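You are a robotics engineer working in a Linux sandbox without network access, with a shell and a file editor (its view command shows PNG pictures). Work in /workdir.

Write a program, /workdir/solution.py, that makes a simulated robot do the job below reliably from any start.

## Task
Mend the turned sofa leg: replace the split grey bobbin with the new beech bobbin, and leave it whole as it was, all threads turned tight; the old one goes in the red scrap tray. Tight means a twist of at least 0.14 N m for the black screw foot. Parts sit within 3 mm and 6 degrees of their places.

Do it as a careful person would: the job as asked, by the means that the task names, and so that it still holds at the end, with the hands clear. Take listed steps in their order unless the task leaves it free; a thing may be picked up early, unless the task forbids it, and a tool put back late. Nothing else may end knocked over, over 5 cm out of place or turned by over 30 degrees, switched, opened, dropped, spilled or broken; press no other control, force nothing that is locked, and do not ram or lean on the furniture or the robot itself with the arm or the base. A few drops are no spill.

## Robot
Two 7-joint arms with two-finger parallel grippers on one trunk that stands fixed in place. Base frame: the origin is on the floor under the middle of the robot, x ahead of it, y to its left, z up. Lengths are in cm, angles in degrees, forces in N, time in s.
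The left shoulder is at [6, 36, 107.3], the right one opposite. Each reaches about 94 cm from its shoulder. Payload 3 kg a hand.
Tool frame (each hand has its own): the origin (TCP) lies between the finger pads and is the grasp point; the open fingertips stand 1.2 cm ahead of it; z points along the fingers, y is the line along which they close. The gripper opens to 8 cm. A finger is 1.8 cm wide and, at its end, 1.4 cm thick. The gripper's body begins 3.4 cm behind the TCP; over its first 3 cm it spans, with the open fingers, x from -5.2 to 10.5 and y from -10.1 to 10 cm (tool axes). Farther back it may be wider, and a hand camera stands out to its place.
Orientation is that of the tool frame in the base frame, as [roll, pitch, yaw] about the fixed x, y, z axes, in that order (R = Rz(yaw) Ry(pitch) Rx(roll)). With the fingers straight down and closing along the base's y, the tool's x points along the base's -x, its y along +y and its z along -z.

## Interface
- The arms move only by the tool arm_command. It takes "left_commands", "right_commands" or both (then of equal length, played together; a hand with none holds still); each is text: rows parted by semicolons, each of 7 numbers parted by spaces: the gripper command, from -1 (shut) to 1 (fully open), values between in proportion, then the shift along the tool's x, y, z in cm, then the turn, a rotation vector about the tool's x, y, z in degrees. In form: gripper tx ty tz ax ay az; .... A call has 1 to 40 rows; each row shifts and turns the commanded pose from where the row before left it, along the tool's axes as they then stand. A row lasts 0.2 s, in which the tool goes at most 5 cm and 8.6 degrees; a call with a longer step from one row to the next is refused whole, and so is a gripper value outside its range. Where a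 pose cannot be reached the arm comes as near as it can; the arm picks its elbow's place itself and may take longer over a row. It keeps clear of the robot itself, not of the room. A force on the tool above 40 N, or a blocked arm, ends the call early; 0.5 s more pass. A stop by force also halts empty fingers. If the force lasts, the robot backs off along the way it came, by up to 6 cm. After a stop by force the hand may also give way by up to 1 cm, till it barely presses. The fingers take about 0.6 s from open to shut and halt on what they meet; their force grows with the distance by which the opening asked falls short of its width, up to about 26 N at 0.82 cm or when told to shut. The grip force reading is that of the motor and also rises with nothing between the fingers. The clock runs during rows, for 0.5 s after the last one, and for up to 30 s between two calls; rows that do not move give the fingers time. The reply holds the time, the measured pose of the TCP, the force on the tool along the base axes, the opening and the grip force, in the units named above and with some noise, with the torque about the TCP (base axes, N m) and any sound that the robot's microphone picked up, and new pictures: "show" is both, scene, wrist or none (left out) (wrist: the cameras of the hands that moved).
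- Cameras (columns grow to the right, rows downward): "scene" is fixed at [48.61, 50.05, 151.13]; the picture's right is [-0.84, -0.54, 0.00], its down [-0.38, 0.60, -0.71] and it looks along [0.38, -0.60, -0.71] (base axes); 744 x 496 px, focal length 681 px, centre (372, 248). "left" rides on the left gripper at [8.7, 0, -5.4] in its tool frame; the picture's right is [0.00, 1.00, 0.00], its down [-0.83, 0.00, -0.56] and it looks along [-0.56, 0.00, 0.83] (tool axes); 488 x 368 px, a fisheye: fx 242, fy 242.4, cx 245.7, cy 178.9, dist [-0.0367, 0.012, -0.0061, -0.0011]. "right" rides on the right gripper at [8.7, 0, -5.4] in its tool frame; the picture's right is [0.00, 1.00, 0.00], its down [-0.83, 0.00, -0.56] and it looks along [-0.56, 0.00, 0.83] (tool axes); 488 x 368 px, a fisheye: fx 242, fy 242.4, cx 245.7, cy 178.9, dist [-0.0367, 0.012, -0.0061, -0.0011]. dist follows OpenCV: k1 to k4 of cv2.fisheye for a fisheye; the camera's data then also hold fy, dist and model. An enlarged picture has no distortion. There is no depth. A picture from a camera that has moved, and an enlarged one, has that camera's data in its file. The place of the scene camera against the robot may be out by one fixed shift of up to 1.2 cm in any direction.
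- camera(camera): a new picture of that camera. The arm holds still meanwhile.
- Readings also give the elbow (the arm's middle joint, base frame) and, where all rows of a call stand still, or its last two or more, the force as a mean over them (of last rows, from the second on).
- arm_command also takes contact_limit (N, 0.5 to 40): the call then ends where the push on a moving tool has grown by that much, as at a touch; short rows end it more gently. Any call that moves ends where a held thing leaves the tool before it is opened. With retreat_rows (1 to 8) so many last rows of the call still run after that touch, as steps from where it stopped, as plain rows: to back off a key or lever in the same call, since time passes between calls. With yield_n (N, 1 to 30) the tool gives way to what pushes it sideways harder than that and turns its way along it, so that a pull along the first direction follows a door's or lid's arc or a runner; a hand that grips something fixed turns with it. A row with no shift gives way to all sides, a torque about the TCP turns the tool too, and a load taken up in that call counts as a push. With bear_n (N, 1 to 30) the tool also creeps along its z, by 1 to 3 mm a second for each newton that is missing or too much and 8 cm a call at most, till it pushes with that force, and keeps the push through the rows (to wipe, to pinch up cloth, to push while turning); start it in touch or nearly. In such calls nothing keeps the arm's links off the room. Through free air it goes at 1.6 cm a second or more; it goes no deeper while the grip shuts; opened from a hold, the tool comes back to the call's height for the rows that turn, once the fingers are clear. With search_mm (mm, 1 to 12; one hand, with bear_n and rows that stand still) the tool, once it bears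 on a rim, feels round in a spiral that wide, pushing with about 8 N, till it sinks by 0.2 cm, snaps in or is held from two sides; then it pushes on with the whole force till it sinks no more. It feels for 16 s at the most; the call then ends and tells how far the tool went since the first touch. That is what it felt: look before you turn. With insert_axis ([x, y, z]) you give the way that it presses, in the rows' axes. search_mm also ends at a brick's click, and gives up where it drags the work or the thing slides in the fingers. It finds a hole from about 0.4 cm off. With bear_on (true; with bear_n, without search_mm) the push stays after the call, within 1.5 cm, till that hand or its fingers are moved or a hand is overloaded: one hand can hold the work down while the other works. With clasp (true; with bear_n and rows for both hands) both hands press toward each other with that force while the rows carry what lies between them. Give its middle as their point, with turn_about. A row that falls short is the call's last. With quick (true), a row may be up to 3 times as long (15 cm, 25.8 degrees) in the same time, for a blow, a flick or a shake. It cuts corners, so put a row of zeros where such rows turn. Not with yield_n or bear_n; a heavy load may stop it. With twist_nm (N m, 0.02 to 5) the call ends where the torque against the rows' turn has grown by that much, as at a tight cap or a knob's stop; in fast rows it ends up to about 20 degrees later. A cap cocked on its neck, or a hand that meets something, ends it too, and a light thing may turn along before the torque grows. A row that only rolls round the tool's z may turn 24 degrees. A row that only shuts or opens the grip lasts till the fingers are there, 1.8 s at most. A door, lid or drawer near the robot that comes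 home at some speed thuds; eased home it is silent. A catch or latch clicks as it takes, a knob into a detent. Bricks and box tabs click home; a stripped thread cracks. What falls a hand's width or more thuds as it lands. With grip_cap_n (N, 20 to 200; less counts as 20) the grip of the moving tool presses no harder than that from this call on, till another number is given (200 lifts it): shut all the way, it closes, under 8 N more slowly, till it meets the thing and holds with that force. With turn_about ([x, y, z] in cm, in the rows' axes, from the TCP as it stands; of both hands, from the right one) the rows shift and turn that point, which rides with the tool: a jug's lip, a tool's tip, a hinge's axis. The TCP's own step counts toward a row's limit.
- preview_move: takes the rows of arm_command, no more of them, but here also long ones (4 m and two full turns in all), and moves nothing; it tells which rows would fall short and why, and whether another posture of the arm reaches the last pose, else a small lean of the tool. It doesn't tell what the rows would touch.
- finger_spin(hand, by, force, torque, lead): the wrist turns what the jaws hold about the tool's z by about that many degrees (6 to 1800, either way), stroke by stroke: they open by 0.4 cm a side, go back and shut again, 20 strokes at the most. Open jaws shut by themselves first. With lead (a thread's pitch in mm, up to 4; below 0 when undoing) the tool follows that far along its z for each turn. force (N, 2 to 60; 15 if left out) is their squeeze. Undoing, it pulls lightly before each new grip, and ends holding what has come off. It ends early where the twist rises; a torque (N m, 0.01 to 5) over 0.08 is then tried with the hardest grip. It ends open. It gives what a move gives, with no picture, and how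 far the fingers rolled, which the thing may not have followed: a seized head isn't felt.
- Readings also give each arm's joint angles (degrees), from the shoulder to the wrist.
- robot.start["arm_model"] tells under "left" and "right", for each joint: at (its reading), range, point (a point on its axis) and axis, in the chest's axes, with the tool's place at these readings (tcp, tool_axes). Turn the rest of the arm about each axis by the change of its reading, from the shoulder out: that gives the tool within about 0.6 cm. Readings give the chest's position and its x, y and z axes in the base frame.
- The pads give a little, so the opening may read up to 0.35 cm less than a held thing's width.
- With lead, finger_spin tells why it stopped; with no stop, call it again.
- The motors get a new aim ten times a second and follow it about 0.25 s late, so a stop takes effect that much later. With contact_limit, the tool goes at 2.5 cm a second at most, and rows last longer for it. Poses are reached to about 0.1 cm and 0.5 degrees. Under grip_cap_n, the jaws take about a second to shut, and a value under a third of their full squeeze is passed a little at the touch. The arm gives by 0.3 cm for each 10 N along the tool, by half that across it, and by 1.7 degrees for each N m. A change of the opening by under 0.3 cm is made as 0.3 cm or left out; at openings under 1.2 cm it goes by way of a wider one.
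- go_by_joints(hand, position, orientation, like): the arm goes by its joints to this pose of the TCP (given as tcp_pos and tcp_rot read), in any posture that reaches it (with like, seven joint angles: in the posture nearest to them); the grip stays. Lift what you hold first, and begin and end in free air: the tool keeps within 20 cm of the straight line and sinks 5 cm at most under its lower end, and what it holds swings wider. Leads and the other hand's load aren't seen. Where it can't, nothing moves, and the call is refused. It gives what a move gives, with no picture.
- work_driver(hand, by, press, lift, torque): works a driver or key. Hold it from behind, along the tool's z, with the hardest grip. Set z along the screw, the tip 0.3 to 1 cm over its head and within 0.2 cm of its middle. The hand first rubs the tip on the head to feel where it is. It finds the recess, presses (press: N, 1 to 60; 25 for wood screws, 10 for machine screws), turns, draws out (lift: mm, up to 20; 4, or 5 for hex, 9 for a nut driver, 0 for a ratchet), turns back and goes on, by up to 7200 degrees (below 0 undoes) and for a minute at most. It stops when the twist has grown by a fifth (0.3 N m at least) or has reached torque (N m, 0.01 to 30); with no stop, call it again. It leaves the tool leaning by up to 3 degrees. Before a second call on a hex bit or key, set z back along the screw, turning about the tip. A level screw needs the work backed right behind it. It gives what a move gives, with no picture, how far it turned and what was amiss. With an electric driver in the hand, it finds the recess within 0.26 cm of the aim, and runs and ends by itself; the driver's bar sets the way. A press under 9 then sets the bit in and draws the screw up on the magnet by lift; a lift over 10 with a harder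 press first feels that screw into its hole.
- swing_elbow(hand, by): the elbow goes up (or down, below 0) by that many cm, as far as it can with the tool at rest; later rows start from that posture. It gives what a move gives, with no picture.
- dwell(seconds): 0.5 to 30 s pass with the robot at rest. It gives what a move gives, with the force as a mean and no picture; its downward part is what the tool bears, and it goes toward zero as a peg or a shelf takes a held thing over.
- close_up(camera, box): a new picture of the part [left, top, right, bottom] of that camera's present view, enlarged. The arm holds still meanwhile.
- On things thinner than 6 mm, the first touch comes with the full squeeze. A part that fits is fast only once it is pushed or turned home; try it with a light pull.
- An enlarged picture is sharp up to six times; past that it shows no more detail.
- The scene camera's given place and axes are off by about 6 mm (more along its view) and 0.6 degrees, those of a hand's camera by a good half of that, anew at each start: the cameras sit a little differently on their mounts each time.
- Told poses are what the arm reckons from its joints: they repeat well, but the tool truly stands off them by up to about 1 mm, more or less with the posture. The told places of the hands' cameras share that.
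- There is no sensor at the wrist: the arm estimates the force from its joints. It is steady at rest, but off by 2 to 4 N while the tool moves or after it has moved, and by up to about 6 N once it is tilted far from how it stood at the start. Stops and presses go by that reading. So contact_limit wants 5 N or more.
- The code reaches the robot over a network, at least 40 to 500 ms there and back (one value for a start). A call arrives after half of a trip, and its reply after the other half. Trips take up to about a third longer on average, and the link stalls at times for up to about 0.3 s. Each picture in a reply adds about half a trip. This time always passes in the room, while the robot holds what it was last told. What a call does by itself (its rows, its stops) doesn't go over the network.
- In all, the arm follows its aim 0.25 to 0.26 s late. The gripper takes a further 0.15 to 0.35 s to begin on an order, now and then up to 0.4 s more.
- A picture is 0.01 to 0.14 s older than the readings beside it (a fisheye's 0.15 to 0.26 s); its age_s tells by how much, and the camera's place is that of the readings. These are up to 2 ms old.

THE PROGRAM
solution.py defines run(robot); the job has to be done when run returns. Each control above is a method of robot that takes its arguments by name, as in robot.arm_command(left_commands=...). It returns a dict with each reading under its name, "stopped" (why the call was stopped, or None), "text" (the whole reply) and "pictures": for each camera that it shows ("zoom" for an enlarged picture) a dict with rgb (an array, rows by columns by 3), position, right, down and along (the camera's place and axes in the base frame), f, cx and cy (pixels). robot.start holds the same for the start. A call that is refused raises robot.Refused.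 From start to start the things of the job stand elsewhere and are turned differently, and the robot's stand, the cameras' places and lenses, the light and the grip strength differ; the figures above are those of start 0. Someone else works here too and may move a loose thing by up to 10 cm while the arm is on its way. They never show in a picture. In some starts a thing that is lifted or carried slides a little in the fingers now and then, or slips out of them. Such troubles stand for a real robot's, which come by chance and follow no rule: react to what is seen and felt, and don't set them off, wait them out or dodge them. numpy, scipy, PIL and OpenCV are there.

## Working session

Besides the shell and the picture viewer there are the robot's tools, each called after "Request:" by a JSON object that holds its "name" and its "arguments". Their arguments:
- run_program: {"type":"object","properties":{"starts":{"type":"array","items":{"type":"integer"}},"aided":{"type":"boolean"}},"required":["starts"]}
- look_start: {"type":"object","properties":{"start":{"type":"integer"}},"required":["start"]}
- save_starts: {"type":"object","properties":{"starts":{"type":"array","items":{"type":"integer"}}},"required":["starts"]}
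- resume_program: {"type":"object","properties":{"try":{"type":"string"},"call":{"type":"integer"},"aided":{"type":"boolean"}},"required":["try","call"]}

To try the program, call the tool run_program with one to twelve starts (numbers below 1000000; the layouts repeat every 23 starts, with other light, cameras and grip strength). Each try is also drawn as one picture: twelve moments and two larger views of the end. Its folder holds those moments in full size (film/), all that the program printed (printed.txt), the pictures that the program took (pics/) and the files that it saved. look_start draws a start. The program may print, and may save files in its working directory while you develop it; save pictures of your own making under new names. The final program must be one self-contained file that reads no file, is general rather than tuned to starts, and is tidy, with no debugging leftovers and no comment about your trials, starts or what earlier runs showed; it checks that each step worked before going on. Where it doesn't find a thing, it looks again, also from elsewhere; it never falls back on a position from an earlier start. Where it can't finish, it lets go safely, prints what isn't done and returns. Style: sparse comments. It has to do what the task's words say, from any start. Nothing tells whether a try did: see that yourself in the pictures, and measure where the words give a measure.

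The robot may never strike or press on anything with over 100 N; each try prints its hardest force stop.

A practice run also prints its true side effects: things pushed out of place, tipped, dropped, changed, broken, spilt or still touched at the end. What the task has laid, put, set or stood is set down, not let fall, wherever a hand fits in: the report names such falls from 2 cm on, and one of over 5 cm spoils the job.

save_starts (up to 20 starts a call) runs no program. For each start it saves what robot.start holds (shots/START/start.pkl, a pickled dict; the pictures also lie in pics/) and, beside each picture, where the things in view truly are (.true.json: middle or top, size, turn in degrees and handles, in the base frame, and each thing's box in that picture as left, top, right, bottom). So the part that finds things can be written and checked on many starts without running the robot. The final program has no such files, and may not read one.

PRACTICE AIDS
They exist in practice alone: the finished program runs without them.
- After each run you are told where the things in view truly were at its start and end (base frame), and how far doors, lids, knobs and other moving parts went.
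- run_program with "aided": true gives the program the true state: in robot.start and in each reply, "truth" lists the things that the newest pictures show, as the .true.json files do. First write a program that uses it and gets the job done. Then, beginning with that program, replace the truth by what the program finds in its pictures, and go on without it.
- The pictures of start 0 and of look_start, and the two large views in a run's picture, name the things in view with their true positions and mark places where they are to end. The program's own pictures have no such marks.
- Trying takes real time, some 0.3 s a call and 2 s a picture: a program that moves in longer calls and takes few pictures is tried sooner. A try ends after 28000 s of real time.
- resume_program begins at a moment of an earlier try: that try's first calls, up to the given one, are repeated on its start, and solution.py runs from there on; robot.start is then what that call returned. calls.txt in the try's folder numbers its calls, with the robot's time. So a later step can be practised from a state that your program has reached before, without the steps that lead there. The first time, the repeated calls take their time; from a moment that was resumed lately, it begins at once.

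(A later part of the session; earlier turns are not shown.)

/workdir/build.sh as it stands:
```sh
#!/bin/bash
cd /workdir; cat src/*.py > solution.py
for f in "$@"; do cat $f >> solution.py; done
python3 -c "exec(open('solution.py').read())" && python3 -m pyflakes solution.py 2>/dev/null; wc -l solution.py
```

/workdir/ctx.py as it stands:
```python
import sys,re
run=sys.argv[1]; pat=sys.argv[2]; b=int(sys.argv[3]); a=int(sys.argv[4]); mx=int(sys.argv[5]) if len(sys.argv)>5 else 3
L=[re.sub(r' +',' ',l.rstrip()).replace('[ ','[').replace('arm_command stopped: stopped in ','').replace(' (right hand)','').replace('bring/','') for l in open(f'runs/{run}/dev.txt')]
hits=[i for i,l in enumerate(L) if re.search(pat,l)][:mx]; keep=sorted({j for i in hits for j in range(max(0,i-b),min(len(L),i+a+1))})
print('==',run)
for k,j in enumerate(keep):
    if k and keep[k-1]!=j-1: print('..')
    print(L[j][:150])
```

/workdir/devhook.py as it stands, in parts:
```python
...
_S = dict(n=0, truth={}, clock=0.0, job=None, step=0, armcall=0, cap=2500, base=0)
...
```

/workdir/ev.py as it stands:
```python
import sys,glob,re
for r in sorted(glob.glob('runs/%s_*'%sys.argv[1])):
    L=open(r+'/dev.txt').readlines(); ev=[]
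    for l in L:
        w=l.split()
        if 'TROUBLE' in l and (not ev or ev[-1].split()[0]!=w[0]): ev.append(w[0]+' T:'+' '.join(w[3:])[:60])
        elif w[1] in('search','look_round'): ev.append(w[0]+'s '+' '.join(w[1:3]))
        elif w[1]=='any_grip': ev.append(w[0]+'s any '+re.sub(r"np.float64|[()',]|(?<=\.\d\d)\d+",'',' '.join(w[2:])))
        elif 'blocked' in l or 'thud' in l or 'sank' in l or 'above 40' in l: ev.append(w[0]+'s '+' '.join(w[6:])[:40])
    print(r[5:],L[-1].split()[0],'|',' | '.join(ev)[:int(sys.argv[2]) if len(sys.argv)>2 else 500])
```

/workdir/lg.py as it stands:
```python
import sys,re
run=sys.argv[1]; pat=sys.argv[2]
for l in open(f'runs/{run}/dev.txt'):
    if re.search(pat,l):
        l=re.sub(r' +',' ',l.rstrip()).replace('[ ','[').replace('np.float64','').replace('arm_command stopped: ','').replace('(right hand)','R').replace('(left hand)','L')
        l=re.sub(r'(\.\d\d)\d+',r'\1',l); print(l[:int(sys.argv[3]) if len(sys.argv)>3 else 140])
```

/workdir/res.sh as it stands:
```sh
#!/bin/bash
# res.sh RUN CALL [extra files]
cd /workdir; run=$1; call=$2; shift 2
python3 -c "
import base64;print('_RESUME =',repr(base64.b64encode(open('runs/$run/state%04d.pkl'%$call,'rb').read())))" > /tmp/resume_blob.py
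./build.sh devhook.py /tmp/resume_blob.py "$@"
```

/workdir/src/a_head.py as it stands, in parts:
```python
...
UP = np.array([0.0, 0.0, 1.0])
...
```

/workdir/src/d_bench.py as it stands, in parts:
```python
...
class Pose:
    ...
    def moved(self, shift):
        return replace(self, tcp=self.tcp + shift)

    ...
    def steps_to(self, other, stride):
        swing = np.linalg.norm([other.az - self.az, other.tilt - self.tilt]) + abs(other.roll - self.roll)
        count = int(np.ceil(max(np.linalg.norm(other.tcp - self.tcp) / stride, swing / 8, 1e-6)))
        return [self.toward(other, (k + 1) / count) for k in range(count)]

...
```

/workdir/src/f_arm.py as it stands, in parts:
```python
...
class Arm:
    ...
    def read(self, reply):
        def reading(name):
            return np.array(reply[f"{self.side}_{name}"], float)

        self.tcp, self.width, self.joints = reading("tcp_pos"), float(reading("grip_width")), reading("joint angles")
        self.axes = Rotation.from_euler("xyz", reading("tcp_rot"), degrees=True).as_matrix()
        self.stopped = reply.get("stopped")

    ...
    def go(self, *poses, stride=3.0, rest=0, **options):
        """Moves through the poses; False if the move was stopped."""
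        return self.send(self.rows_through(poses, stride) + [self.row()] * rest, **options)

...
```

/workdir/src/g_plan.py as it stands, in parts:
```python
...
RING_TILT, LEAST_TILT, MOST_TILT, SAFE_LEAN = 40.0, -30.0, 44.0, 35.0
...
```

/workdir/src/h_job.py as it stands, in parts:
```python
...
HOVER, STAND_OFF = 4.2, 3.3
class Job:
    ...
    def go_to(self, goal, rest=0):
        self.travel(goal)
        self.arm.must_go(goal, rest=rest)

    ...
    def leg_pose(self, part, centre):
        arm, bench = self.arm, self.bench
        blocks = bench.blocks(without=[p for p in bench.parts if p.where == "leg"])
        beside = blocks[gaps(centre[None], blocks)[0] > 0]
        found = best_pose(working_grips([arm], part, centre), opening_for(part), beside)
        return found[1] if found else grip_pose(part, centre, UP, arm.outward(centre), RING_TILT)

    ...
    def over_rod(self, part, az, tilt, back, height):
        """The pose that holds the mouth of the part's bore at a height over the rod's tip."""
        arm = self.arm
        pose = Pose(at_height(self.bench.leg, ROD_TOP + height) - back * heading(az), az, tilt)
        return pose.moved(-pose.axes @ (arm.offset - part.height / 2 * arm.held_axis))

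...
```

Request:
{"name": "run_program", "arguments": {"starts": [223,224,225,226,227,228,229,230,231,232,233,234], "aided": true}}

```text
start 223: the program ran to its end; ended at 408 s after 238 calls; force stops 0; side effects: none; picture: runs/041_start223/film.png
truly, at the start (base frame, cm): new beech bobbin middle [83.8, 3.9, 74.2], turned -29.0 degrees; dark leg collar middle [76.5, 1.5, 77.8], turned -90.0 degrees; grey leg baluster middle [76.5, 1.5, 79.6], turned -90.0 degrees; white leg bead middle [76.5, 1.5, 81.5], turned -90.0 degrees; brass leg ferrule middle [76.5, 1.5, 82.6], turned -90.0 degrees; black screw foot middle [76.5, 1.5, 84.1], turned -90.0 degrees; split grey bobbin middle [76.5, 1.5, 76.0], turned -90.0 degrees; scrap tray top [81.5, -13.6, 73.4], turned -92.0 degrees; green velvet swatch middle [64.0, 28.8, 74.4], turned -90.0 degrees; teal corduroy swatch middle [62.0, 36.4, 74.4], turned -90.0 degrees; ribbed card rest middle [72.0, 32.6, 73.6], turned -90.0 degrees; red canvas swatch middle [78.0, 28.8, 74.4], turned -90.0 degrees; blue twill swatch middle [78.2, 36.4, 74.4], turned -90.0 degrees; brass post cap middle [60.0, 42.8, 73.6], turned -90.0 degrees; sample book back board middle [74.2, 45.2, 76.0], turned -90.0 degrees; brass post cap middle [60.0, 47.6, 73.6], turned -90.0 degrees
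truly, at the end (base frame, cm): new beech bobbin middle [58.9, -13.0, 74.2], turned -64.0 degrees; dark leg collar middle [65.0, 17.0, 73.5], turned -94.0 degrees; grey leg baluster middle [75.6, 13.9, 74.3], turned -124.0 degrees; white leg bead middle [67.9, 9.4, 73.6], turned -87.0 degrees; brass leg ferrule middle [68.0, -5.5, 73.5], turned -92.0 degrees; black screw foot middle [66.4, 2.0, 73.9], turned 67.0 degrees; split grey bobbin middle [81.6, -13.8, 74.6], turned -161.0 degrees; scrap tray top [81.5, -13.6, 73.4], turned -92.0 degrees; brass post cap middle [60.0, 42.8, 73.6], turned -90.0 degrees; teal corduroy swatch middle [62.0, 36.4, 74.4], turned -90.0 degrees; brass post cap middle [60.0, 47.6, 73.6], turned -90.0 degrees; green velvet swatch middle [64.0, 28.8, 74.4], turned -90.0 degrees; pink linen swatch middle [63.3, 54.0, 74.4], turned -90.0 degrees
While trying to put on the new bobbin: the right arm did not get where it should
While trying to put on the new bobbin: the right arm did not get where it should
While trying to put on the new bobbin: the right arm did not get where it should
While trying to put on the new bobbin: the right arm did not get where it should
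While trying to put on the new bobbin: the right arm did not get where it should
While trying to put on the new bobbin: the right arm did not get where it should
Not done: put on the new bobbin; put on the collar; put on the baluster; put on the bead; put on the ferrule; put on the foot; turn the foot tight
clock 408.4

start 224: the program ran to its end; ended at 645 s after 298 calls; force stops 0; side effects: none; picture: runs/041_start224/film.png
truly, at the start (base frame, cm): new beech bobbin middle [71.3, -12.4, 74.2], turned 110.0 degrees; dark leg collar middle [76.5, 1.5, 77.8], turned -90.0 degrees; grey leg baluster middle [76.5, 1.5, 79.6], turned -90.0 degrees; white leg bead middle [76.5, 1.5, 81.5], turned -90.0 degrees; brass leg ferrule middle [76.5, 1.5, 82.6], turned -90.0 degrees; black screw foot middle [76.5, 1.5, 84.1], turned -90.0 degrees; split grey bobbin middle [76.5, 1.5, 76.0], turned -90.0 degrees; scrap tray top [81.5, -12.5, 73.4], turned -90.0 degrees; green velvet swatch middle [64.0, 28.8, 74.4], turned -90.0 degrees; teal corduroy swatch middle [62.0, 36.4, 74.4], turned -90.0 degrees; ribbed card rest middle [72.0, 32.6, 73.6], turned -90.0 degrees; red canvas swatch middle [78.0, 28.8, 74.4], turned -90.0 degrees; brass post cap middle [60.0, 42.8, 73.6], turned -90.0 degrees; blue twill swatch middle [78.2, 36.4, 74.4], turned -90.0 degrees; brass post cap middle [60.0, 47.6, 73.6], turned -90.0 degrees; sample book back board middle [74.2, 45.2, 76.0], turned -90.0 degrees
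truly, at the end (base frame, cm): new beech bobbin middle [76.5, 1.6, 76.0], turned 118.0 degrees; dark leg collar middle [76.5, 1.5, 77.8], turned -89.0 degrees; grey leg baluster middle [76.5, 1.5, 79.6], turned -137.0 degrees; white leg bead middle [76.4, 1.5, 81.5], turned 136.0 degrees; brass leg ferrule middle [76.5, 1.5, 82.6], turned -89.0 degrees; black screw foot middle [76.5, 1.5, 84.1], turned 74.0 degrees; split grey bobbin middle [81.8, -12.6, 74.6], turned -160.0 degrees; scrap tray top [81.5, -12.5, 73.4], turned -90.0 degrees; brass post cap middle [60.0, 42.8, 73.6], turned -90.0 degrees; teal corduroy swatch middle [62.0, 36.4, 74.4], turned -90.0 degrees; brass post cap middle [60.0, 47.6, 73.6], turned -90.0 degrees; green velvet swatch middle [64.0, 28.8, 74.4], turned -90.0 degrees; pink linen swatch middle [63.3, 54.0, 74.4], turned -90.0 degrees
While trying to take off the bead: the bead slipped out of the fingers
While trying to put on the bead: the bead slipped out of the fingers
The leg is mended.
clock 645.3

start 225: the program ran to its end; ended at 509 s after 255 calls; force stops 0; side effects: none; picture: runs/041_start225/film.png
truly, at the start (base frame, cm): new beech bobbin middle [75.9, 9.3, 74.2], turned 8.0 degrees; dark leg collar middle [76.5, -3.5, 77.8], turned -90.0 degrees; grey leg baluster middle [76.5, -3.5, 79.6], turned -90.0 degrees; white leg bead middle [76.5, -3.5, 81.5], turned -90.0 degrees; brass leg ferrule middle [76.5, -3.5, 82.6], turned -90.0 degrees; black screw foot middle [76.5, -3.5, 84.1], turned -90.0 degrees; split grey bobbin middle [76.5, -3.5, 76.0], turned -90.0 degrees; scrap tray top [71.9, -15.7, 73.4], turned -100.0 degrees; green velvet swatch middle [64.0, 23.8, 74.4],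 turned -90.0 degrees; teal corduroy swatch middle [62.0, 31.4, 74.4], turned -90.0 degrees; ribbed card rest middle [72.0, 27.6, 73.6], turned -90.0 degrees; red canvas swatch middle [78.0, 23.8, 74.4], turned -90.0 degrees; blue twill swatch middle [78.2, 31.4, 74.4], turned -90.0 degrees; brass post cap middle [60.0, 37.8, 73.6], turned -90.0 degrees; red scrap tray middle [71.9, -15.7, 74.4], turned -100.0 degrees; sample book back board middle [74.2, 40.2, 76.0], turned -90.0 degrees
truly, at the end (base frame, cm): new beech bobbin middle [76.5, -3.5, 76.0], turned 27.0 degrees; dark leg collar middle [76.5, -3.5, 77.8], turned -82.0 degrees; grey leg baluster middle [76.5, -3.5, 79.6], turned -85.0 degrees; white leg bead middle [76.5, -3.5, 81.5], turned -84.0 degrees; brass leg ferrule middle [76.5, -3.5, 82.6], turned -89.0 degrees; black screw foot middle [76.5, -3.5, 84.1], turned 74.0 degrees; split grey bobbin middle [71.8, -15.8, 74.6], turned -82.0 degrees; scrap tray top [71.9, -15.7, 73.4], turned -100.0 degrees; brass post cap middle [60.0, 37.8, 73.6], turned -90.0 degrees; brass post cap middle [60.0, 42.6, 73.6], turned -90.0 degrees; teal corduroy swatch middle [62.0, 31.4, 74.4], turned -90.0 degrees; pink linen swatch middle [63.3, 49.0, 74.4], turned -90.0 degrees; green velvet swatch middle [64.0, 23.8, 74.4], turned -90.0 degrees
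While trying to take off the baluster: the baluster slipped out of the fingers
The leg is mended.
clock 509.1

start 226: the program ran to its end; ended at 492 s after 255 calls; force stops 0; side effects: none; picture: runs/041_start226/film.png
truly, at the start (base frame, cm): new beech bobbin middle [74.3, 16.2, 74.2], turned 69.0 degrees; dark leg collar middle [76.5, 1.5, 77.8], turned -90.0 degrees; grey leg baluster middle [76.5, 1.5, 79.6], turned -90.0 degrees; white leg bead middle [76.5, 1.5, 81.5], turned -90.0 degrees; brass leg ferrule middle [76.5, 1.5, 82.6], turned -90.0 degrees; black screw foot middle [76.5, 1.5, 84.1], turned -90.0 degrees; split grey bobbin middle [76.5, 1.5, 76.0], turned -90.0 degrees; scrap tray top [74.8, -11.2, 73.4], turned -84.0 degrees; green velvet swatch middle [64.0, 28.8, 74.4], turned -90.0 degrees; teal corduroy swatch middle [62.0, 36.4, 74.4], turned -90.0 degrees; red scrap tray middle [74.8, -11.2, 74.4], turned -84.0 degrees
truly, at the end (base frame, cm): new beech bobbin middle [76.5, 1.5, 76.0], turned 60.0 degrees; dark leg collar middle [76.5, 1.5, 77.8], turned -89.0 degrees; grey leg baluster middle [76.5, 1.5, 79.6], turned -76.0 degrees; white leg bead middle [76.5, 1.5, 81.5], turned -98.0 degrees; brass leg ferrule middle [76.5, 1.5, 82.6], turned -95.0 degrees; black screw foot middle [76.5, 1.5, 84.1], turned 77.0 degrees; split grey bobbin middle [74.7, -11.1, 74.6], turned -152.0 degrees; scrap tray top [74.8, -11.2, 73.4], turned -84.0 degrees; brass post cap middle [60.0, 42.8, 73.6], turned -90.0 degrees; teal corduroy swatch middle [62.0, 36.4, 74.4], turned -90.0 degrees; brass post cap middle [60.0, 47.6, 73.6], turned -90.0 degrees; green velvet swatch middle [64.0, 28.8, 74.4],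 turned -90.0 degrees; pink linen swatch middle [63.3, 54.0, 74.4], turned -90.0 degrees
The leg is mended.
clock 492.1

start 227: the program ran to its end; ended at 625 s after 286 calls; force stops 0; side effects: none; picture: runs/041_start227/film.png
truly, at the start (base frame, cm): new beech bobbin middle [67.0, 8.9, 74.2], turned 60.0 degrees; dark leg collar middle [76.5, 1.5, 77.8], turned -90.0 degrees; grey leg baluster middle [76.5, 1.5, 79.6], turned -90.0 degrees; white leg bead middle [76.5, 1.5, 81.5], turned -90.0 degrees; brass leg ferrule middle [76.5, 1.5, 82.6], turned -90.0 degrees; black screw foot middle [76.5, 1.5, 84.1], turned -90.0 degrees; split grey bobbin middle [76.5, 1.5, 76.0], turned -90.0 degrees; scrap tray top [75.2, -11.8, 73.4], turned -51.0 degrees; green velvet swatch middle [64.0, 28.8, 74.4], turned -90.0 degrees; red scrap tray middle [75.2, -11.8, 74.4], turned -51.0 degrees; teal corduroy swatch middle [62.0, 36.4, 74.4], turned -90.0 degrees; ribbed card rest middle [72.0, 32.6, 73.6], turned -90.0 degrees; brass post cap middle [60.0, 42.8, 73.6], turned -90.0 degrees; red canvas swatch middle [78.0, 28.8, 74.4], turned -90.0 degrees; brass post cap middle [60.0, 47.6, 73.6], turned -90.0 degrees; blue twill swatch middle [78.2, 36.4, 74.4], turned -90.0 degrees
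truly, at the end (base frame, cm): new beech bobbin middle [76.5, 1.5, 76.0], turned 52.0 degrees; dark leg collar middle [76.5, 1.5, 77.8], turned -88.0 degrees; grey leg baluster middle [76.5, 1.5, 79.6], turned -118.0 degrees; white leg bead middle [76.5, 1.5, 81.5], turned -91.0 degrees; brass leg ferrule middle [76.5, 1.5, 82.6], turned -89.0 degrees; black screw foot middle [76.5, 1.5, 84.1], turned 86.0 degrees; split grey bobbin middle [75.1, -11.8, 74.6], turned -121.0 degrees; scrap tray top [75.2, -11.8, 73.4], turned -51.0 degrees; brass post cap middle [60.0, 42.8, 73.6], turned -90.0 degrees; teal corduroy swatch middle [62.0, 36.4, 74.4], turned -90.0 degrees; brass post cap middle [60.0, 47.6, 73.6], turned -90.0 degrees; green velvet swatch middle [64.0, 28.8, 74.4], turned -90.0 degrees; pink linen swatch middle [63.3, 54.0, 74.4], turned -90.0 degrees
While trying to take off the collar: something is in the way of the collar
While trying to take off the collar: something is in the way of the collar
The leg is mended.
clock 624.6

start 228: the program ran to its end; ended at 570 s after 265 calls; force stops 0; side effects: none; picture: runs/041_start228/film.png
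truly, at the start (base frame, cm): new beech bobbin middle [84.7, -7.5, 74.2], turned 54.0 degrees; dark leg collar middle [76.5, -8.5, 77.8], turned -90.0 degrees; grey leg baluster middle [76.5, -8.5, 79.6], turned -90.0 degrees; white leg bead middle [76.5, -8.5, 81.5], turned -90.0 degrees; brass leg ferrule middle [76.5, -8.5, 82.6], turned -90.0 degrees; black screw foot middle [76.5, -8.5, 84.1], turned -90.0 degrees; split grey bobbin middle [76.5, -8.5, 76.0], turned -90.0 degrees; scrap tray top [80.3, -20.7, 73.4], turned -66.0 degrees; green velvet swatch middle [64.0, 18.8, 74.4], turned -90.0 degrees; teal corduroy swatch middle [62.0, 26.4, 74.4], turned -90.0 degrees; ribbed card rest middle [72.0, 22.6, 73.6], turned -90.0 degrees; brass post cap middle [60.0, 32.8, 73.6], turned -90.0 degrees; red canvas swatch middle [78.0, 18.8, 74.4], turned -90.0 degrees; blue twill swatch middle [78.2, 26.4, 74.4], turned -90.0 degrees; brass post cap middle [60.0, 37.6, 73.6], turned -90.0 degrees; sample book back board middle [74.2, 35.2, 76.0], turned -90.0 degrees
truly, at the end (base frame, cm): new beech bobbin middle [76.5, -8.5, 76.0], turned 91.0 degrees; dark leg collar middle [76.5, -8.5, 77.8], turned -87.0 degrees; grey leg baluster middle [76.5, -8.5, 79.6], turned -88.0 degrees; white leg bead middle [76.5, -8.5, 81.5], turned -90.0 degrees; brass leg ferrule middle [76.5, -8.5, 82.6], turned -90.0 degrees; black screw foot middle [76.5, -8.5, 84.1], turned 68.0 degrees; split grey bobbin middle [80.7, -21.6, 74.6], turned -136.0 degrees; scrap tray top [80.3, -20.7, 73.4], turned -66.0 degrees; brass post cap middle [60.0, 37.6, 73.6], turned -90.0 degrees; brass post cap middle [60.0, 32.8, 73.6], turned -90.0 degrees; pink linen swatch middle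 [63.3, 44.0, 74.4], turned -90.0 degrees; teal corduroy swatch middle [62.0, 26.4, 74.4], turned -90.0 degrees; green velvet swatch middle [64.0, 18.8, 74.4], turned -90.0 degrees
The leg is mended.
clock 569.6

start 229: the program ran to its end; ended at 627 s after 264 calls; force stops 0; side effects: none; picture: runs/041_start229/film.png
truly, at the start (base frame, cm): new beech bobbin middle [83.2, 7.5, 74.2], turned -171.0 degrees; dark leg collar middle [76.5, -3.5, 77.8], turned -90.0 degrees; grey leg baluster middle [76.5, -3.5, 79.6], turned -90.0 degrees; white leg bead middle [76.5, -3.5, 81.5], turned -90.0 degrees; brass leg ferrule middle [76.5, -3.5, 82.6], turned -90.0 degrees; black screw foot middle [76.5, -3.5, 84.1], turned -90.0 degrees; split grey bobbin middle [76.5, -3.5, 76.0], turned -90.0 degrees; scrap tray top [66.7, 9.9, 73.4], turned -74.0 degrees; green velvet swatch middle [64.0, 23.8, 74.4], turned -90.0 degrees; teal corduroy swatch middle [62.0, 31.4, 74.4], turned -90.0 degrees; red scrap tray middle [66.7, 9.9, 74.4], turned -74.0 degrees; brass post cap middle [60.0, 37.8, 73.6], turned -90.0 degrees; ribbed card rest middle [72.0, 27.6, 73.6], turned -90.0 degrees; red canvas swatch middle [78.0, 23.8, 74.4], turned -90.0 degrees; brass post cap middle [60.0, 42.6, 73.6], turned -90.0 degrees; blue twill swatch middle [78.2, 31.4, 74.4], turned -90.0 degrees
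truly, at the end (base frame, cm): new beech bobbin middle [76.5, -3.5, 76.0], turned -174.0 degrees; dark leg collar middle [76.5, -3.5, 77.8], turned -85.0 degrees; grey leg baluster middle [76.5, -3.5, 79.6], turned -88.0 degrees; white leg bead middle [76.5, -3.5, 81.5], turned -88.0 degrees; brass leg ferrule middle [76.5, -3.5, 82.6], turned -90.0 degrees; black screw foot middle [76.5, -3.5, 84.1], turned 74.0 degrees; split grey bobbin middle [66.7, 9.8, 74.6], turned -143.0 degrees; scrap tray top [66.7, 9.9, 73.4], turned -74.0 degrees; brass post cap middle [60.0, 37.8, 73.6], turned -90.0 degrees; brass post cap middle [60.0, 42.6, 73.6], turned -90.0 degrees; teal corduroy swatch middle [62.0, 31.4, 74.4], turned -90.0 degrees; pink linen swatch middle [63.3, 49.0, 74.4], turned -90.0 degrees; green velvet swatch middle [64.0, 23.8, 74.4], turned -90.0 degrees
The leg is mended.
clock 626.5

start 230: the program ran to its end; ended at 531 s after 264 calls; force stops 0; side effects: none; picture: runs/041_start230/film.png
truly, at the start (base frame, cm): new beech bobbin middle [63.3, -0.6, 74.2], turned -139.0 degrees; dark leg collar middle [76.5, 1.5, 77.8], turned -90.0 degrees; grey leg baluster middle [76.5, 1.5, 79.6], turned -90.0 degrees; white leg bead middle [76.5, 1.5, 81.5], turned -90.0 degrees; brass leg ferrule middle [76.5, 1.5, 82.6], turned -90.0 degrees; black screw foot middle [76.5, 1.5, 84.1], turned -90.0 degrees; split grey bobbin middle [76.5, 1.5, 76.0], turned -90.0 degrees; scrap tray top [78.4, -13.1, 73.4], turned -85.0 degrees; green velvet swatch middle [64.0, 28.8, 74.4], turned -90.0 degrees; teal corduroy swatch middle [62.0, 36.4, 74.4], turned -90.0 degrees; ribbed card rest middle [72.0, 32.6, 73.6], turned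 -90.0 degrees; red canvas swatch middle [78.0, 28.8, 74.4], turned -90.0 degrees; brass post cap middle [60.0, 42.8, 73.6], turned -90.0 degrees; red scrap tray middle [78.4, -13.1, 74.4], turned -85.0 degrees; blue twill swatch middle [78.2, 36.4, 74.4], turned -90.0 degrees; brass post cap middle [60.0, 47.6, 73.6], turned -90.0 degrees
truly, at the end (base frame, cm): new beech bobbin middle [76.5, 1.5, 76.0], turned -144.0 degrees; dark leg collar middle [76.5, 1.5, 77.8], turned -80.0 degrees; grey leg baluster middle [76.5, 1.5, 79.6], turned -114.0 degrees; white leg bead middle [76.5, 1.5, 81.5], turned -89.0 degrees; brass leg ferrule middle [76.5, 1.5, 82.6], turned -90.0 degrees; black screw foot middle [76.5, 1.5, 84.1], turned 76.0 degrees; split grey bobbin middle [78.3, -13.0, 74.6], turned -159.0 degrees; scrap tray top [78.4, -13.1, 73.4], turned -85.0 degrees; brass post cap middle [60.0, 42.8, 73.6], turned -90.0 degrees; teal corduroy swatch middle [62.0, 36.4, 74.4], turned -90.0 degrees; brass post cap middle [60.0, 47.6, 73.6], turned -90.0 degrees; green velvet swatch middle [64.0, 28.8, 74.4], turned -90.0 degrees; pink linen swatch middle [63.3, 54.0, 74.4], turned -90.0 degrees
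The leg is mended.
clock 531.3

start 231: the program ran to its end; ended at 547 s after 251 calls; force stops 0; side effects: none; picture: runs/041_start231/film.png
truly, at the start (base frame, cm): new beech bobbin middle [67.2, 11.5, 74.2], turned -21.0 degrees; dark leg collar middle [76.5, 1.5, 77.8], turned -90.0 degrees; grey leg baluster middle [76.5, 1.5, 79.6], turned -90.0 degrees; white leg bead middle [76.5, 1.5, 81.5], turned -90.0 degrees; brass leg ferrule middle [76.5, 1.5, 82.6], turned -90.0 degrees; black screw foot middle [76.5, 1.5, 84.1], turned -90.0 degrees; split grey bobbin middle [76.5, 1.5, 76.0], turned -90.0 degrees; scrap tray top [71.0, -11.4, 73.4], turned -109.0 degrees; green velvet swatch middle [64.0, 28.8, 74.4], turned -90.0 degrees; red scrap tray middle [71.0, -11.4, 74.4], turned -109.0 degrees; teal corduroy swatch middle [62.0, 36.4, 74.4], turned -90.0 degrees; ribbed card rest middle [72.0, 32.6, 73.6], turned -90.0 degrees; brass post cap middle [60.0, 42.8, 73.6], turned -90.0 degrees; red canvas swatch middle [78.0, 28.8, 74.4], turned -90.0 degrees; blue twill swatch middle [78.2, 36.4, 74.4], turned -90.0 degrees; brass post cap middle [60.0, 47.6, 73.6], turned -90.0 degrees
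truly, at the end (base frame, cm): new beech bobbin middle [76.5, 1.5, 76.0], turned -31.0 degrees; dark leg collar middle [76.5, 1.5, 77.8], turned -90.0 degrees; grey leg baluster middle [76.5, 1.6, 79.6], turned -114.0 degrees; white leg bead middle [76.5, 1.5, 81.5], turned -95.0 degrees; brass leg ferrule middle [76.5, 1.5, 82.6], turned -89.0 degrees; black screw foot middle [76.5, 1.5, 84.1], turned 76.0 degrees; split grey bobbin middle [70.9, -11.4, 74.6], turned -91.0 degrees; scrap tray top [71.0, -11.4, 73.4], turned -109.0 degrees; brass post cap middle [60.0, 42.8, 73.6], turned -90.0 degrees; teal corduroy swatch middle [62.0, 36.4, 74.4], turned -90.0 degrees; brass post cap middle [60.0, 47.6, 73.6], turned -90.0 degrees; green velvet swatch middle [64.0, 28.8, 74.4], turned -90.0 degrees; pink linen swatch middle [63.3, 54.0, 74.4], turned -90.0 degrees
The leg is mended.
clock 546.9

start 232: the program ran to its end; ended at 556 s after 271 calls; force stops 0; side effects: none; picture: runs/041_start232/film.png
truly, at the start (base frame, cm): new beech bobbin middle [84.2, 0.9, 74.2], turned -111.0 degrees; dark leg collar middle [76.5, 1.5, 77.8], turned -90.0 degrees; grey leg baluster middle [76.5, 1.5, 79.6], turned -90.0 degrees; white leg bead middle [76.5, 1.5, 81.5], turned -90.0 degrees; brass leg ferrule middle [76.5, 1.5, 82.6], turned -90.0 degrees; black screw foot middle [76.5, 1.5, 84.1], turned -90.0 degrees; split grey bobbin middle [76.5, 1.5, 76.0], turned -90.0 degrees; scrap tray top [76.1, -12.2, 73.4], turned -77.0 degrees; green velvet swatch middle [64.0, 28.8, 74.4], turned -90.0 degrees; red scrap tray middle [76.1, -12.2, 74.4], turned -77.0 degrees; teal corduroy swatch middle [62.0, 36.4, 74.4], turned -90.0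 degrees; ribbed card rest middle [72.0, 32.6, 73.6], turned -90.0 degrees; red canvas swatch middle [78.0, 28.8, 74.4], turned -90.0 degrees; brass post cap middle [60.0, 42.8, 73.6], turned -90.0 degrees; blue twill swatch middle [78.2, 36.4, 74.4], turned -90.0 degrees; brass post cap middle [60.0, 47.6, 73.6], turned -90.0 degrees
truly, at the end (base frame, cm): new beech bobbin middle [76.5, 1.5, 76.0], turned -121.0 degrees; dark leg collar middle [76.5, 1.5, 77.8], turned -89.0 degrees; grey leg baluster middle [76.5, 1.5, 79.6], turned -89.0 degrees; white leg bead middle [76.5, 1.5, 81.5], turned -90.0 degrees; brass leg ferrule middle [76.5, 1.5, 82.6], turned -89.0 degrees; black screw foot middle [76.5, 1.5, 84.1], turned 77.0 degrees; split grey bobbin middle [76.1, -12.2, 74.6], turned -139.0 degrees; scrap tray top [76.2, -12.2, 73.4], turned -77.0 degrees; brass post cap middle [60.0, 42.8, 73.6], turned -90.0 degrees; teal corduroy swatch middle [62.0, 36.4, 74.4], turned -90.0 degrees; brass post cap middle [60.0, 47.6, 73.6], turned -90.0 degrees; green velvet swatch middle [64.0, 28.8, 74.4], turned -90.0 degrees; pink linen swatch middle [63.3, 54.0, 74.4], turned -90.0 degrees
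The leg is mended.
clock 556.1

start 233: the program ran to its end; ended at 543 s after 285 calls; force stops 0; side effects: none; picture: runs/041_start233/film.png
truly, at the start (base frame, cm): new beech bobbin middle [83.8, 15.0, 74.2], turned -77.0 degrees; dark leg collar middle [76.5, 1.5, 77.8], turned -90.0 degrees; grey leg baluster middle [76.5, 1.5, 79.6], turned -90.0 degrees; white leg bead middle [76.5, 1.5, 81.5], turned -90.0 degrees; brass leg ferrule middle [76.5, 1.5, 82.6], turned -90.0 degrees; black screw foot middle [76.5, 1.5, 84.1], turned -90.0 degrees; split grey bobbin middle [76.5, 1.5, 76.0], turned -90.0 degrees; scrap tray top [76.2, -13.3, 73.4], turned -99.0 degrees; green velvet swatch middle [64.0, 28.8, 74.4], turned -90.0 degrees; teal corduroy swatch middle [62.0, 36.4, 74.4], turned -90.0 degrees; ribbed card rest middle [72.0, 32.6, 73.6], turned -90.0 degrees; red canvas swatch middle [78.0, 28.8, 74.4], turned -90.0 degrees; brass post cap middle [60.0, 42.8, 73.6], turned -90.0 degrees; blue twill swatch middle [78.2, 36.4, 74.4], turned -90.0 degrees; red scrap tray middle [76.2, -13.3, 74.4], turned -99.0 degrees; brass post cap middle [60.0, 47.6, 73.6], turned -90.0 degrees
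truly, at the end (base frame, cm): new beech bobbin middle [76.5, 1.5, 76.0], turned -112.0 degrees; dark leg collar middle [76.5, 1.5, 77.8], turned -79.0 degrees; grey leg baluster middle [76.5, 1.5, 79.6], turned -89.0 degrees; white leg bead middle [76.5, 1.5, 81.5], turned -88.0 degrees; brass leg ferrule middle [76.5, 1.5, 82.6], turned -96.0 degrees; black screw foot middle [76.5, 1.5, 84.1], turned 73.0 degrees; split grey bobbin middle [76.6, -13.3, 74.6], turned -77.0 degrees; scrap tray top [76.2, -13.3, 73.4], turned -99.0 degrees; brass post cap middle [60.0, 42.8, 73.6], turned -90.0 degrees; teal corduroy swatch middle [62.0, 36.4, 74.4], turned -90.0 degrees; brass post cap middle [60.0, 47.6, 73.6], turned -90.0 degrees; green velvet swatch middle [64.0, 28.8, 74.4], turned -90.0 degrees; pink linen swatch middle [63.3, 54.0, 74.4], turned -90.0 degrees
While trying to take off the collar: the collar slipped out of the fingers
The leg is mended.
clock 542.8

start 234: the program ran to its end; ended at 535 s after 273 calls; force stops 0; side effects: none; picture: runs/041_start234/film.png
truly, at the start (base frame, cm): new beech bobbin middle [65.0, -10.0, 74.2], turned 124.0 degrees; dark leg collar middle [76.5, 1.5, 77.8], turned -90.0 degrees; grey leg baluster middle [76.5, 1.5, 79.6], turned -90.0 degrees; white leg bead middle [76.5, 1.5, 81.5], turned -90.0 degrees; brass leg ferrule middle [76.5, 1.5, 82.6], turned -90.0 degrees; black screw foot middle [76.5, 1.5, 84.1], turned -90.0 degrees; split grey bobbin middle [76.5, 1.5, 76.0], turned -90.0 degrees; scrap tray top [81.4, -12.3, 73.4], turned -92.0 degrees; green velvet swatch middle [64.0, 28.8, 74.4], turned -90.0 degrees; teal corduroy swatch middle [62.0, 36.4, 74.4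], turned -90.0 degrees; ribbed card rest middle [72.0, 32.6, 73.6], turned -90.0 degrees; red canvas swatch middle [78.0, 28.8, 74.4], turned -90.0 degrees; brass post cap middle [60.0, 42.8, 73.6], turned -90.0 degrees; blue twill swatch middle [78.2, 36.4, 74.4], turned -90.0 degrees; brass post cap middle [60.0, 47.6, 73.6], turned -90.0 degrees; red scrap tray middle [81.4, -12.3, 74.4], turned -92.0 degrees
truly, at the end (base frame, cm): new beech bobbin middle [76.5, 1.5, 76.0], turned 140.0 degrees; dark leg collar middle [76.5, 1.5, 77.8], turned -89.0 degrees; grey leg baluster middle [76.5, 1.5, 79.6], turned -90.0 degrees; white leg bead middle [76.5, 1.5, 81.5], turned -133.0 degrees; brass leg ferrule middle [76.5, 1.5, 82.6], turned -89.0 degrees; black screw foot middle [76.5, 1.5, 84.1], turned -1.0 degrees; split grey bobbin middle [81.2, -12.3, 74.6], turned -165.0 degrees; scrap tray top [81.4, -12.3, 73.4], turned -92.0 degrees; brass post cap middle [60.0, 42.8, 73.6], turned -90.0 degrees; teal corduroy swatch middle [62.0, 36.4, 74.4], turned -90.0 degrees; brass post cap middle [60.0, 47.6, 73.6], turned -90.0 degrees; green velvet swatch middle [64.0, 28.8, 74.4], turned -90.0 degrees; pink linen swatch middle [63.3, 54.0, 74.4], turned -90.0 degrees
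The leg is mended.
clock 535.1
```

```bash
cd /workdir; python3 ev.py 041 700; python3 ctx.py 041_start223 'TROUBLE' 14 3 1; awk '$2>335 && $2<395' runs/041_start223/joints.txt | cut -c1-150 | head -24
```

```text
041_start223 401.1 | 247.2s any left bite 0.60 room 0.44 lean 16.0 1.87 | 342.7 T:thread the right arm did not get where it should | 350.2 T:thread the right arm did not get where it should | 350.2s look_round right | 362.6 T:look_round the right arm did not get where it should | 370.3 T:thread the right arm did not get where it should | 370.3s look_round right | 382.7 T:look_round the right arm did not get where it should | 390.4 T:thread the right arm did not get where it should
041_start224 640.8 | 177.4s  | 179.7 T:set_down the bead slipped out of the fingers | 179.7s search bead | 370.6s any left bite 0.14 room 0.35 lean 5.0 0.52 | 397.9s  | 400.0 T:set_down the bead slipped out of the fingers | 400.0s search bead | 412.4s any right bite 0.13 room 0.35 lean 39.0 0.21
041_start225 504.9 | 188.0 T:grasp the baluster slipped out of the fingers | 188.0s search baluster
041_start226 487.8 | 
041_start227 620.4 | 225.9 T:set_down something is in the way of the collar | 233.2 T:set_down something is in the way of the collar | 233.2s look_round right | 277.6s search foot
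041_start228 564.7 | 255.6s any right bite 0.60 room 0.74 lean 17.0 0.39
041_start229 620.7 | 
041_start230 525.9 | 307.0s search baluster
041_start231 542.2 | 
041_start232 551.8 | 243.1s any left bite 0.24 room 0.35 lean 23.0 8.38
041_start233 538.6 | 203.2 T:grasp the collar slipped out of the fingers | 203.2s search collar | 381.1s search ferrule
041_start234 530.9 | 
== 041_start223
 299.2 set_down new bobbin [58.91 -12.96 74.82] az-43 t16 r0 left call 141
 309.5 -> None w 6.36 [58.9 -13.07 78.92]
 312.6 view 17 park/examine/look_down/look call 149
 312.6 sight_closely new bobbin [59.26 -13.04 74.24] ax[-0.01 0. 1. ] share 0.90 mis 0.11 err [0.06 0.06 0.04] tilt 0 2.8s
 312.6 STATE 148 new bobbin table leg
 312.6 pick_up new bobbin left call 149
 328.3 view 18 pick_up/look call 156
 328.3 sight_near new bobbin [59.3 -13.06 74.36] ax[0. 0. 1.] share 0.98 mis 0.15 err [0.1 0.04 0.16] tilt 0 1.0s
 330.3 grasp new bobbin [59.2 -13.06 74.7 ] az-1 t40 r0 right call 157
 336.6 -> None w 4.79 [59.19 -13.1 78.86]
 336.6 STATE 161 new bobbin hand leg
 336.6 thread new bobbin right call 161
 340.6 view 19 thread/check_hold call 164
 340.6 sight_in_hand new bobbin [73.53 -0.02 86.33] ax[0. -0.01 1. ] share 0.92 mis 0.33 err [0.03 -0.02 0.13] tilt 1 0.8s
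 342.7 TROUBLE in thread the right arm did not get where it should
 342.7 STATE 165 new bobbin hand leg
 342.7 thread new bobbin right call 165
 348.2 view 20 thread/check_hold call 171
160 335.3 arm_c r [ 59.18 -13.04  74.7 ] err [-0.02  0.02  0.  ] az-1 t40 [ 79  69 -58 128 -35 -32 -84] [ 19  -7 115] [-1 -2 -2] 4.79
161 336.6 arm_c r [ 59.19 -13.1   78.86] err [-0.01 -0.04 -0.04] az-1 t40 [ 80  61 -61 131 -40 -30 -85] [ 18  -8 119] [ 0 -1 -1] 4.79
162 339.5 arm_c r [73.5  -0.08 87.32] err [-0.05  0.1   0.02] az28 t40 [  46   63  -42   63 -111  -33  -42] [ 32 -18 116] [ 0 -3 -1] 4.79
163 340.6 arm_c r [73.47 -0.05 86.69] err [-0.08  0.13 -0.01] az28 t40 [  44   63  -40   63 -113  -32  -42] [ 32 -18 116] [1 0 0] 4.79
165 342.7 arm_c r [74.69  0.53 86.66] err [-1.8  -0.85  0.45] az28 t40 [  38   67  -30   48 -136  -33  -23] [ 34 -20 113] [ 0  1 -2] 4.79
166 343.9 arm_c r [74.47  0.45 90.19] err [-0.22 -0.08 -9.81] az28 t40 [  32   62  -13   46 -161  -33  -10] [ 34 -21 115] [ 0  1 -3] 4.79
167 344.8 arm_c r [74.06 -0.4  90.54] err [ 8.06 21.6  -9.46] az12 t0 [  32   60  -14   49 -161  -33  -11] [ 34 -21 116] [ 0 -2 -2] 4.79
168 345.7 arm_c r [73.89 -0.66 90.63] err [ 7.89 21.34 -9.37] az12 t0 [  32   59  -13   51 -161  -32  -11] [ 33 -21 117] [ 0  0 -1] 4.79
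169 347.0 arm_c r [73.6  -0.11 88.61] err [ 0.03  0.06 -0.01] az28 t40 [  33   59  -13   53 -160  -29  -12] [ 33 -21 117] [ 0 -1 -1] 4.79
170 348.2 arm_c r [73.61 -0.11 86.54] err [ 0.04  0.06 -0.07] az28 t40 [  32   61  -12   54 -160  -27  -13] [ 33 -21 116] [0 0 0] 4.79
172 350.2 arm_c r [75.02  0.54 86.64] err [-1.47 -0.84  0.43] az28 t40 [  32   67  -15   42 -158  -32  -11] [ 34 -20 112] [0 0 0] 4.79
173 351.0 arm_c r [75.01  0.49 87.91] err [ -0.01  -0.05 -12.09] az28 t40 [  32   66  -15   42 -158  -33  -10] [ 34 -21 113] [ 0 -1 -2] 4.79
174 352.0 arm_c r [74.81  0.18 88.11] err [  8.81  22.18 -11.89] az12 t0 [  33   65  -16   44 -158  -33  -10] [ 34 -21 113] [-1  0 -1] 4.79
175 352.9 arm_c r [74.75 -0.03 88.12] err [  8.75  21.97 -11.88] az12 t0 [  32   65  -15   44 -158  -33  -11] [ 34 -21 114] [ 1  0 -1] 4.79
176 355.6 arm_c r [ 73.7  -16.49  93.24] err [ 0.01 -0.01  0.09] az16 t34 [  29   46  -25   73 -147  -33  -23] [ 32 -26 124] [ 0  0 -1] 4.79
178 357.3 arm_c r [ 73.53 -16.49  95.52] err [-0.16 -0.01 -4.39] az16 t34 [  23   43  -13   72 -163  -33  -12] [ 32 -27 125] [ 0  0 -1] 4.79
179 358.2 arm_c r [ 73.36 -16.55  95.56] err [ 7.36  5.45 -4.44] az12 t0 [  23   42  -13   72 -163  -32  -12] [ 32 -27 125] [0 2 0] 4.79
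180 359.1 arm_c r [ 73.22 -16.69  95.58] err [ 7.22  5.31 -4.42] az12 t0 [  23   42  -13   73 -163  -32  -12] [ 32 -27 126] [-1  2 -2] 4.79
181 362.6 arm_c r [63.24 10.78 87.04] err [ 1.09 -3.07  1.15] az42 t34 [  44   58  -11   56 -163  -32  -10] [ 30 -16 117] [ 1  0 -2] 4.79
182 363.4 arm_c r [63.23 10.78 87.34] err [ -0.01   0.   -12.66] az39 t34 [  44   58  -11   56 -163  -33  -10] [ 30 -16 117] [-1 -1 -1] 4.79
183 364.3 arm_c r [63.13  8.83 88.02] err [ -2.87  30.83 -11.98] az12 t0 [  43   55  -12   61 -163  -33  -10] [ 29 -16 119] [-2  0 -2] 4.79
184 365.2 arm_c r [63.15  7.91 88.25] err [ -2.85  29.91 -11.75] az12 t0 [  43   54  -12   63 -163  -33  -10] [ 29 -17 120] [ 1  0 -1] 4.79
185 367.3 arm_c r [73.52 -0.12 87.16] err [-0.05  0.04 -0.05] az28 t40 [  36   60  -22   57 -142  -28  -23] [ 33 -20 116] [ 0  0 -1] 4.79
186 368.5 arm_c r [73.54 -0.18 86.64] err [-0.03 -0.02  0.03] az28 t40 [  36   60  -22   57 -142  -28  -24] [ 33 -20 116] [ 0 -2 -1] 4.79
```

```bash
cd /workdir && python3 ctx.py 041_start227 'TROUBLE' 8 3 4; python3 lg.py 041_start234 'screw_on|tighten|finger_spin|foot|-> (True|False)' 150 | tail -22
```

```text
== 041_start227
 205.5 lift_off collar right call 101
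 209.6 grasp collar [76.35 1.5 79. ] az28 t40 r0 right call 102
 217.2 -> None w 4.22 [76.39 1.45 87.25]
 217.2 STATE 105 collar hand table
 217.2 park collar right call 105
 217.2 set_down collar [58.84 2. 74.7 ] az24 t40 r0 right call 105
 222.6 call 107 arm_command stopped:: the force on the tool changed by as much as [58.86, 2.05, 76.46]
 224.7 call 109 arm_command stopped:: the force on the tool changed by as much as [58.8, 2.03, 76.46]
 225.9 TROUBLE in set_down something is in the way of the collar
 225.9 TROUBLE in park something is in the way of the collar
 225.9 STATE 110 collar hand table
 225.9 park collar right call 110
 225.9 set_down collar [58.84 2. 74.7 ] az24 t40 r0 right call 110
 229.6 call 112 arm_command stopped:: the force on the tool changed by as much as [58.89, 1.99, 76.45]
 231.8 call 114 arm_command stopped:: the force on the tool changed by as much as [58.85, 2.0, 76.47]
 233.2 TROUBLE in set_down something is in the way of the collar
 233.2 TROUBLE in park something is in the way of the collar
 233.2 look_round right call 115
 236.5 view 11 look_round/locate_tray/look_down/look call 117
 236.5 find_tray (array([75.11, -11.77, 0. ]), np.float64(38.295463145008576))
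 103.7 -> False w 3.08 [76.49 1.51 85.02]
 117.8 -> False w 3.08 [76.44 1.46 85.22]
 131.2 -> False w 3.04 [76.53 1.56 85.34]
 143.0 -> False w 3.06 [76.46 1.5 85.41]
 153.9 -> True w 3.04 [76.39 1.48 85.81]
 155.3 STATE 76 foot hand table
 155.3 park foot right call 76
 155.3 set_down foot [66.47 2. 74.4 ] az32 t0 r0 right call 76
 163.4 sight_near foot [66.41 1.99 73.87] ax[-0.01 0. 1. ] share 0.88 mis 0.08 err [-0.09 -0.01 -0.03] tilt 0 0.2s
 416.8 STATE 228 foot table leg
 416.8 pick_up foot right call 228
 420.2 sight_near foot [66.39 2.01 73.83] ax[-0. 0. 1.] share 0.84 mis 0.12 err [-0.11 0.01 -0.07] tilt 0 0.7s
 421.9 grasp foot [66.39 2.01 74.4 ] az32 t0 r0 right call 232
 427.9 STATE 236 foot hand leg
 427.9 screw_on right call 236
 431.4 view 27 screw_on/check_hold call 239
 431.4 sight_in_hand foot [76.38 1.42 87.04] ax[0.01 0. 1. ] share 0.91 mis 0.34 err [-0.12 -0.08 -0.06] tilt 1 0.4s
 443.1 -> False w 3.04 [76.48 1.49 85.19]
 444.1 tighten right call 248
 525.5 call 269 finger_spin stopped: wrist rose to the torque asked for [76.45, 1.54, 84.32]
 530.9 view 28 tighten/height_on_rod call 271
 530.9 sight_on_axis foot [76.49 1.54 83.94] ax[0. 0. 1.] share 0.96 mis 0.25 err [-0.01 0.04 -0.16] tilt 0 0.0s
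```

```bash
cd /workdir && cat > sc8.py <<'E'
def _scen(self):
    arm=self.arm; part=arm.held
    def show(n): print(n,arm.stopped,arm.tcp,'az%.0f t%.0f'%(arm.pose.az,arm.pose.tilt),arm.joints.round(),_S['clock'])
    def swing(by):
        r=self.robot.swing_elbow(hand=arm.side,by=by); arm.read(r); show('swing'); print(r['text'][:150].split('\n')[0], r['right_elbow'])
    seat=self.bench.seat(part); az=self.leg_pose(part,seat).az
    goal=self.over_rod(part, az, RING_TILT, STAND_OFF, 0.9)
    start=arm.pose
    show('start'); swing(15)
    self.go_to(goal); show('arrived'); swing(15); swing(15)
    arm.go(start.moved(9*UP)); arm.go(start); show('back')
    arm.go(start.moved(9*UP)); show('up')
    for p in arm.pose.steps_to(goal.moved(UP),4):
        arm.go(p); show('step')
        if abs(arm.joints[4])>45: swing(15)
Job.steps=lambda self:[('x',lambda:_scen(self))]
Job.finish=lambda self:None
E
./res.sh 041_start223 161 sc8.py
```

```text
1542 solution.py
```

Request:
{"name": "resume_program", "arguments": {"try": "041_start223", "call": 161, "aided": false}}

```text
start 223: the program ran to its end; ended at 354 s after 13 calls; force stops 0; side effects: leg bobbin is still touched; picture: runs/042_start223/film.png
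truly, at the start (base frame, cm): new beech bobbin middle [83.8, 3.9, 74.2], turned -29.0 degrees; dark leg collar middle [76.5, 1.5, 77.8], turned -90.0 degrees; grey leg baluster middle [76.5, 1.5, 79.6], turned -90.0 degrees; white leg bead middle [76.5, 1.5, 81.5], turned -90.0 degrees; brass leg ferrule middle [76.5, 1.5, 82.6], turned -90.0 degrees; black screw foot middle [76.5, 1.5, 84.1], turned -90.0 degrees; split grey bobbin middle [76.5, 1.5, 76.0], turned -90.0 degrees; scrap tray top [81.5, -13.6, 73.4], turned -92.0 degrees; green velvet swatch middle [64.0, 28.8, 74.4], turned -90.0 degrees; teal corduroy swatch middle [62.0, 36.4, 74.4], turned -90.0 degrees; ribbed card rest middle [72.0, 32.6, 73.6], turned -90.0 degrees; red canvas swatch middle [78.0, 28.8, 74.4], turned -90.0 degrees; blue twill swatch middle [78.2, 36.4, 74.4], turned -90.0 degrees; brass post cap middle [60.0, 42.8, 73.6], turned -90.0 degrees; sample book back board middle [74.2, 45.2, 76.0], turned -90.0 degrees; brass post cap middle [60.0, 47.6, 73.6], turned -90.0 degrees
truly, at the end (base frame, cm): new beech bobbin middle [73.4, 0.0, 87.2], turned -35.0 degrees; dark leg collar middle [65.0, 17.0, 73.5], turned -94.0 degrees; grey leg baluster middle [75.6, 13.9, 74.3], turned -124.0 degrees; white leg bead middle [67.9, 9.4, 73.6], turned -87.0 degrees; brass leg ferrule middle [68.0, -5.5, 73.5], turned -92.0 degrees; black screw foot middle [66.4, 2.0, 73.9], turned 67.0 degrees; split grey bobbin middle [81.6, -13.8, 74.6], turned -161.0 degrees; scrap tray top [81.5, -13.6, 73.4], turned -92.0 degrees; red scrap tray middle [81.5, -13.6, 74.4], turned -92.0 degrees; sofa leg leaflet middle [99.2, 1.5, 86.3], turned -90.0 degrees; red canvas swatch middle [78.0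, 28.8, 74.4], turned -90.0 degrees; green velvet swatch middle [64.0, 28.8, 74.4], turned -90.0 degrees; ribbed card rest middle [72.0, 32.6, 73.6], turned -90.0 degrees; brass post cap middle [60.0, 42.8, 73.6], turned -90.0 degrees; teal corduroy swatch middle [62.0, 36.4, 74.4], turned -90.0 degrees; blue twill swatch middle [78.2, 36.4, 74.4], turned -90.0 degrees
start None [ 59.19 -13.1   78.86] az-1 t40 [ 80.  61. -61. 131. -40. -30. -85.] 336.6
swing None [ 59.26 -13.06  78.87] az-1 t40 [  55.   42.  -21.  133.   28.  -27. -165.] 338.8
clock: 338.8 [24.07, -15.69, 125.38]
arrived None [73.47 -0.1  86.62] az28 t40 [  28.   44.   -1.  101.   -4.   -6. -176.] 342.5
swing None [73.46 -0.1  86.64] az28 t40 [  28.   44.   -1.  101.   -4.   -6. -176.] 343.4
clock: 343.4 [30.79, -22.91, 124.0]
swing None [73.46 -0.1  86.63] az28 t40 [  28.   44.   -1.  101.   -4.   -6. -176.] 344.3
clock: 344.3 [30.79, -22.91, 124.0]
back None [ 59.13 -13.07  78.84] az-1 t40 [  57.   43.  -25.  134.   23.  -26. -160.] 347.4
up None [ 59.11 -13.01  87.9 ] az-1 t40 [  71.   30.  -38.  139.   27.  -17. -166.] 348.6
step None [ 61.95 -10.4   87.85] az5 t40 [  63.   32.  -32.  133.   20.  -16. -166.] 349.6
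step None [64.86 -7.87 87.81] az11 t40 [  53.   33.  -25.  127.   12.  -15. -167.] 350.9
step None [67.63 -5.31 87.76] az16 t40 [  44.   35.  -17.  120.    5.  -12. -168.] 352.1
step None [70.53 -2.7  87.75] az22 t40 [  36.   39.   -9.  111.   -1.   -9. -170.] 353.1
step None [73.41 -0.06 87.65] az28 t40 [  27.   43.   -0.  102.   -6.   -5. -174.] 354.1
The leg is mended.
clock 354.1
```

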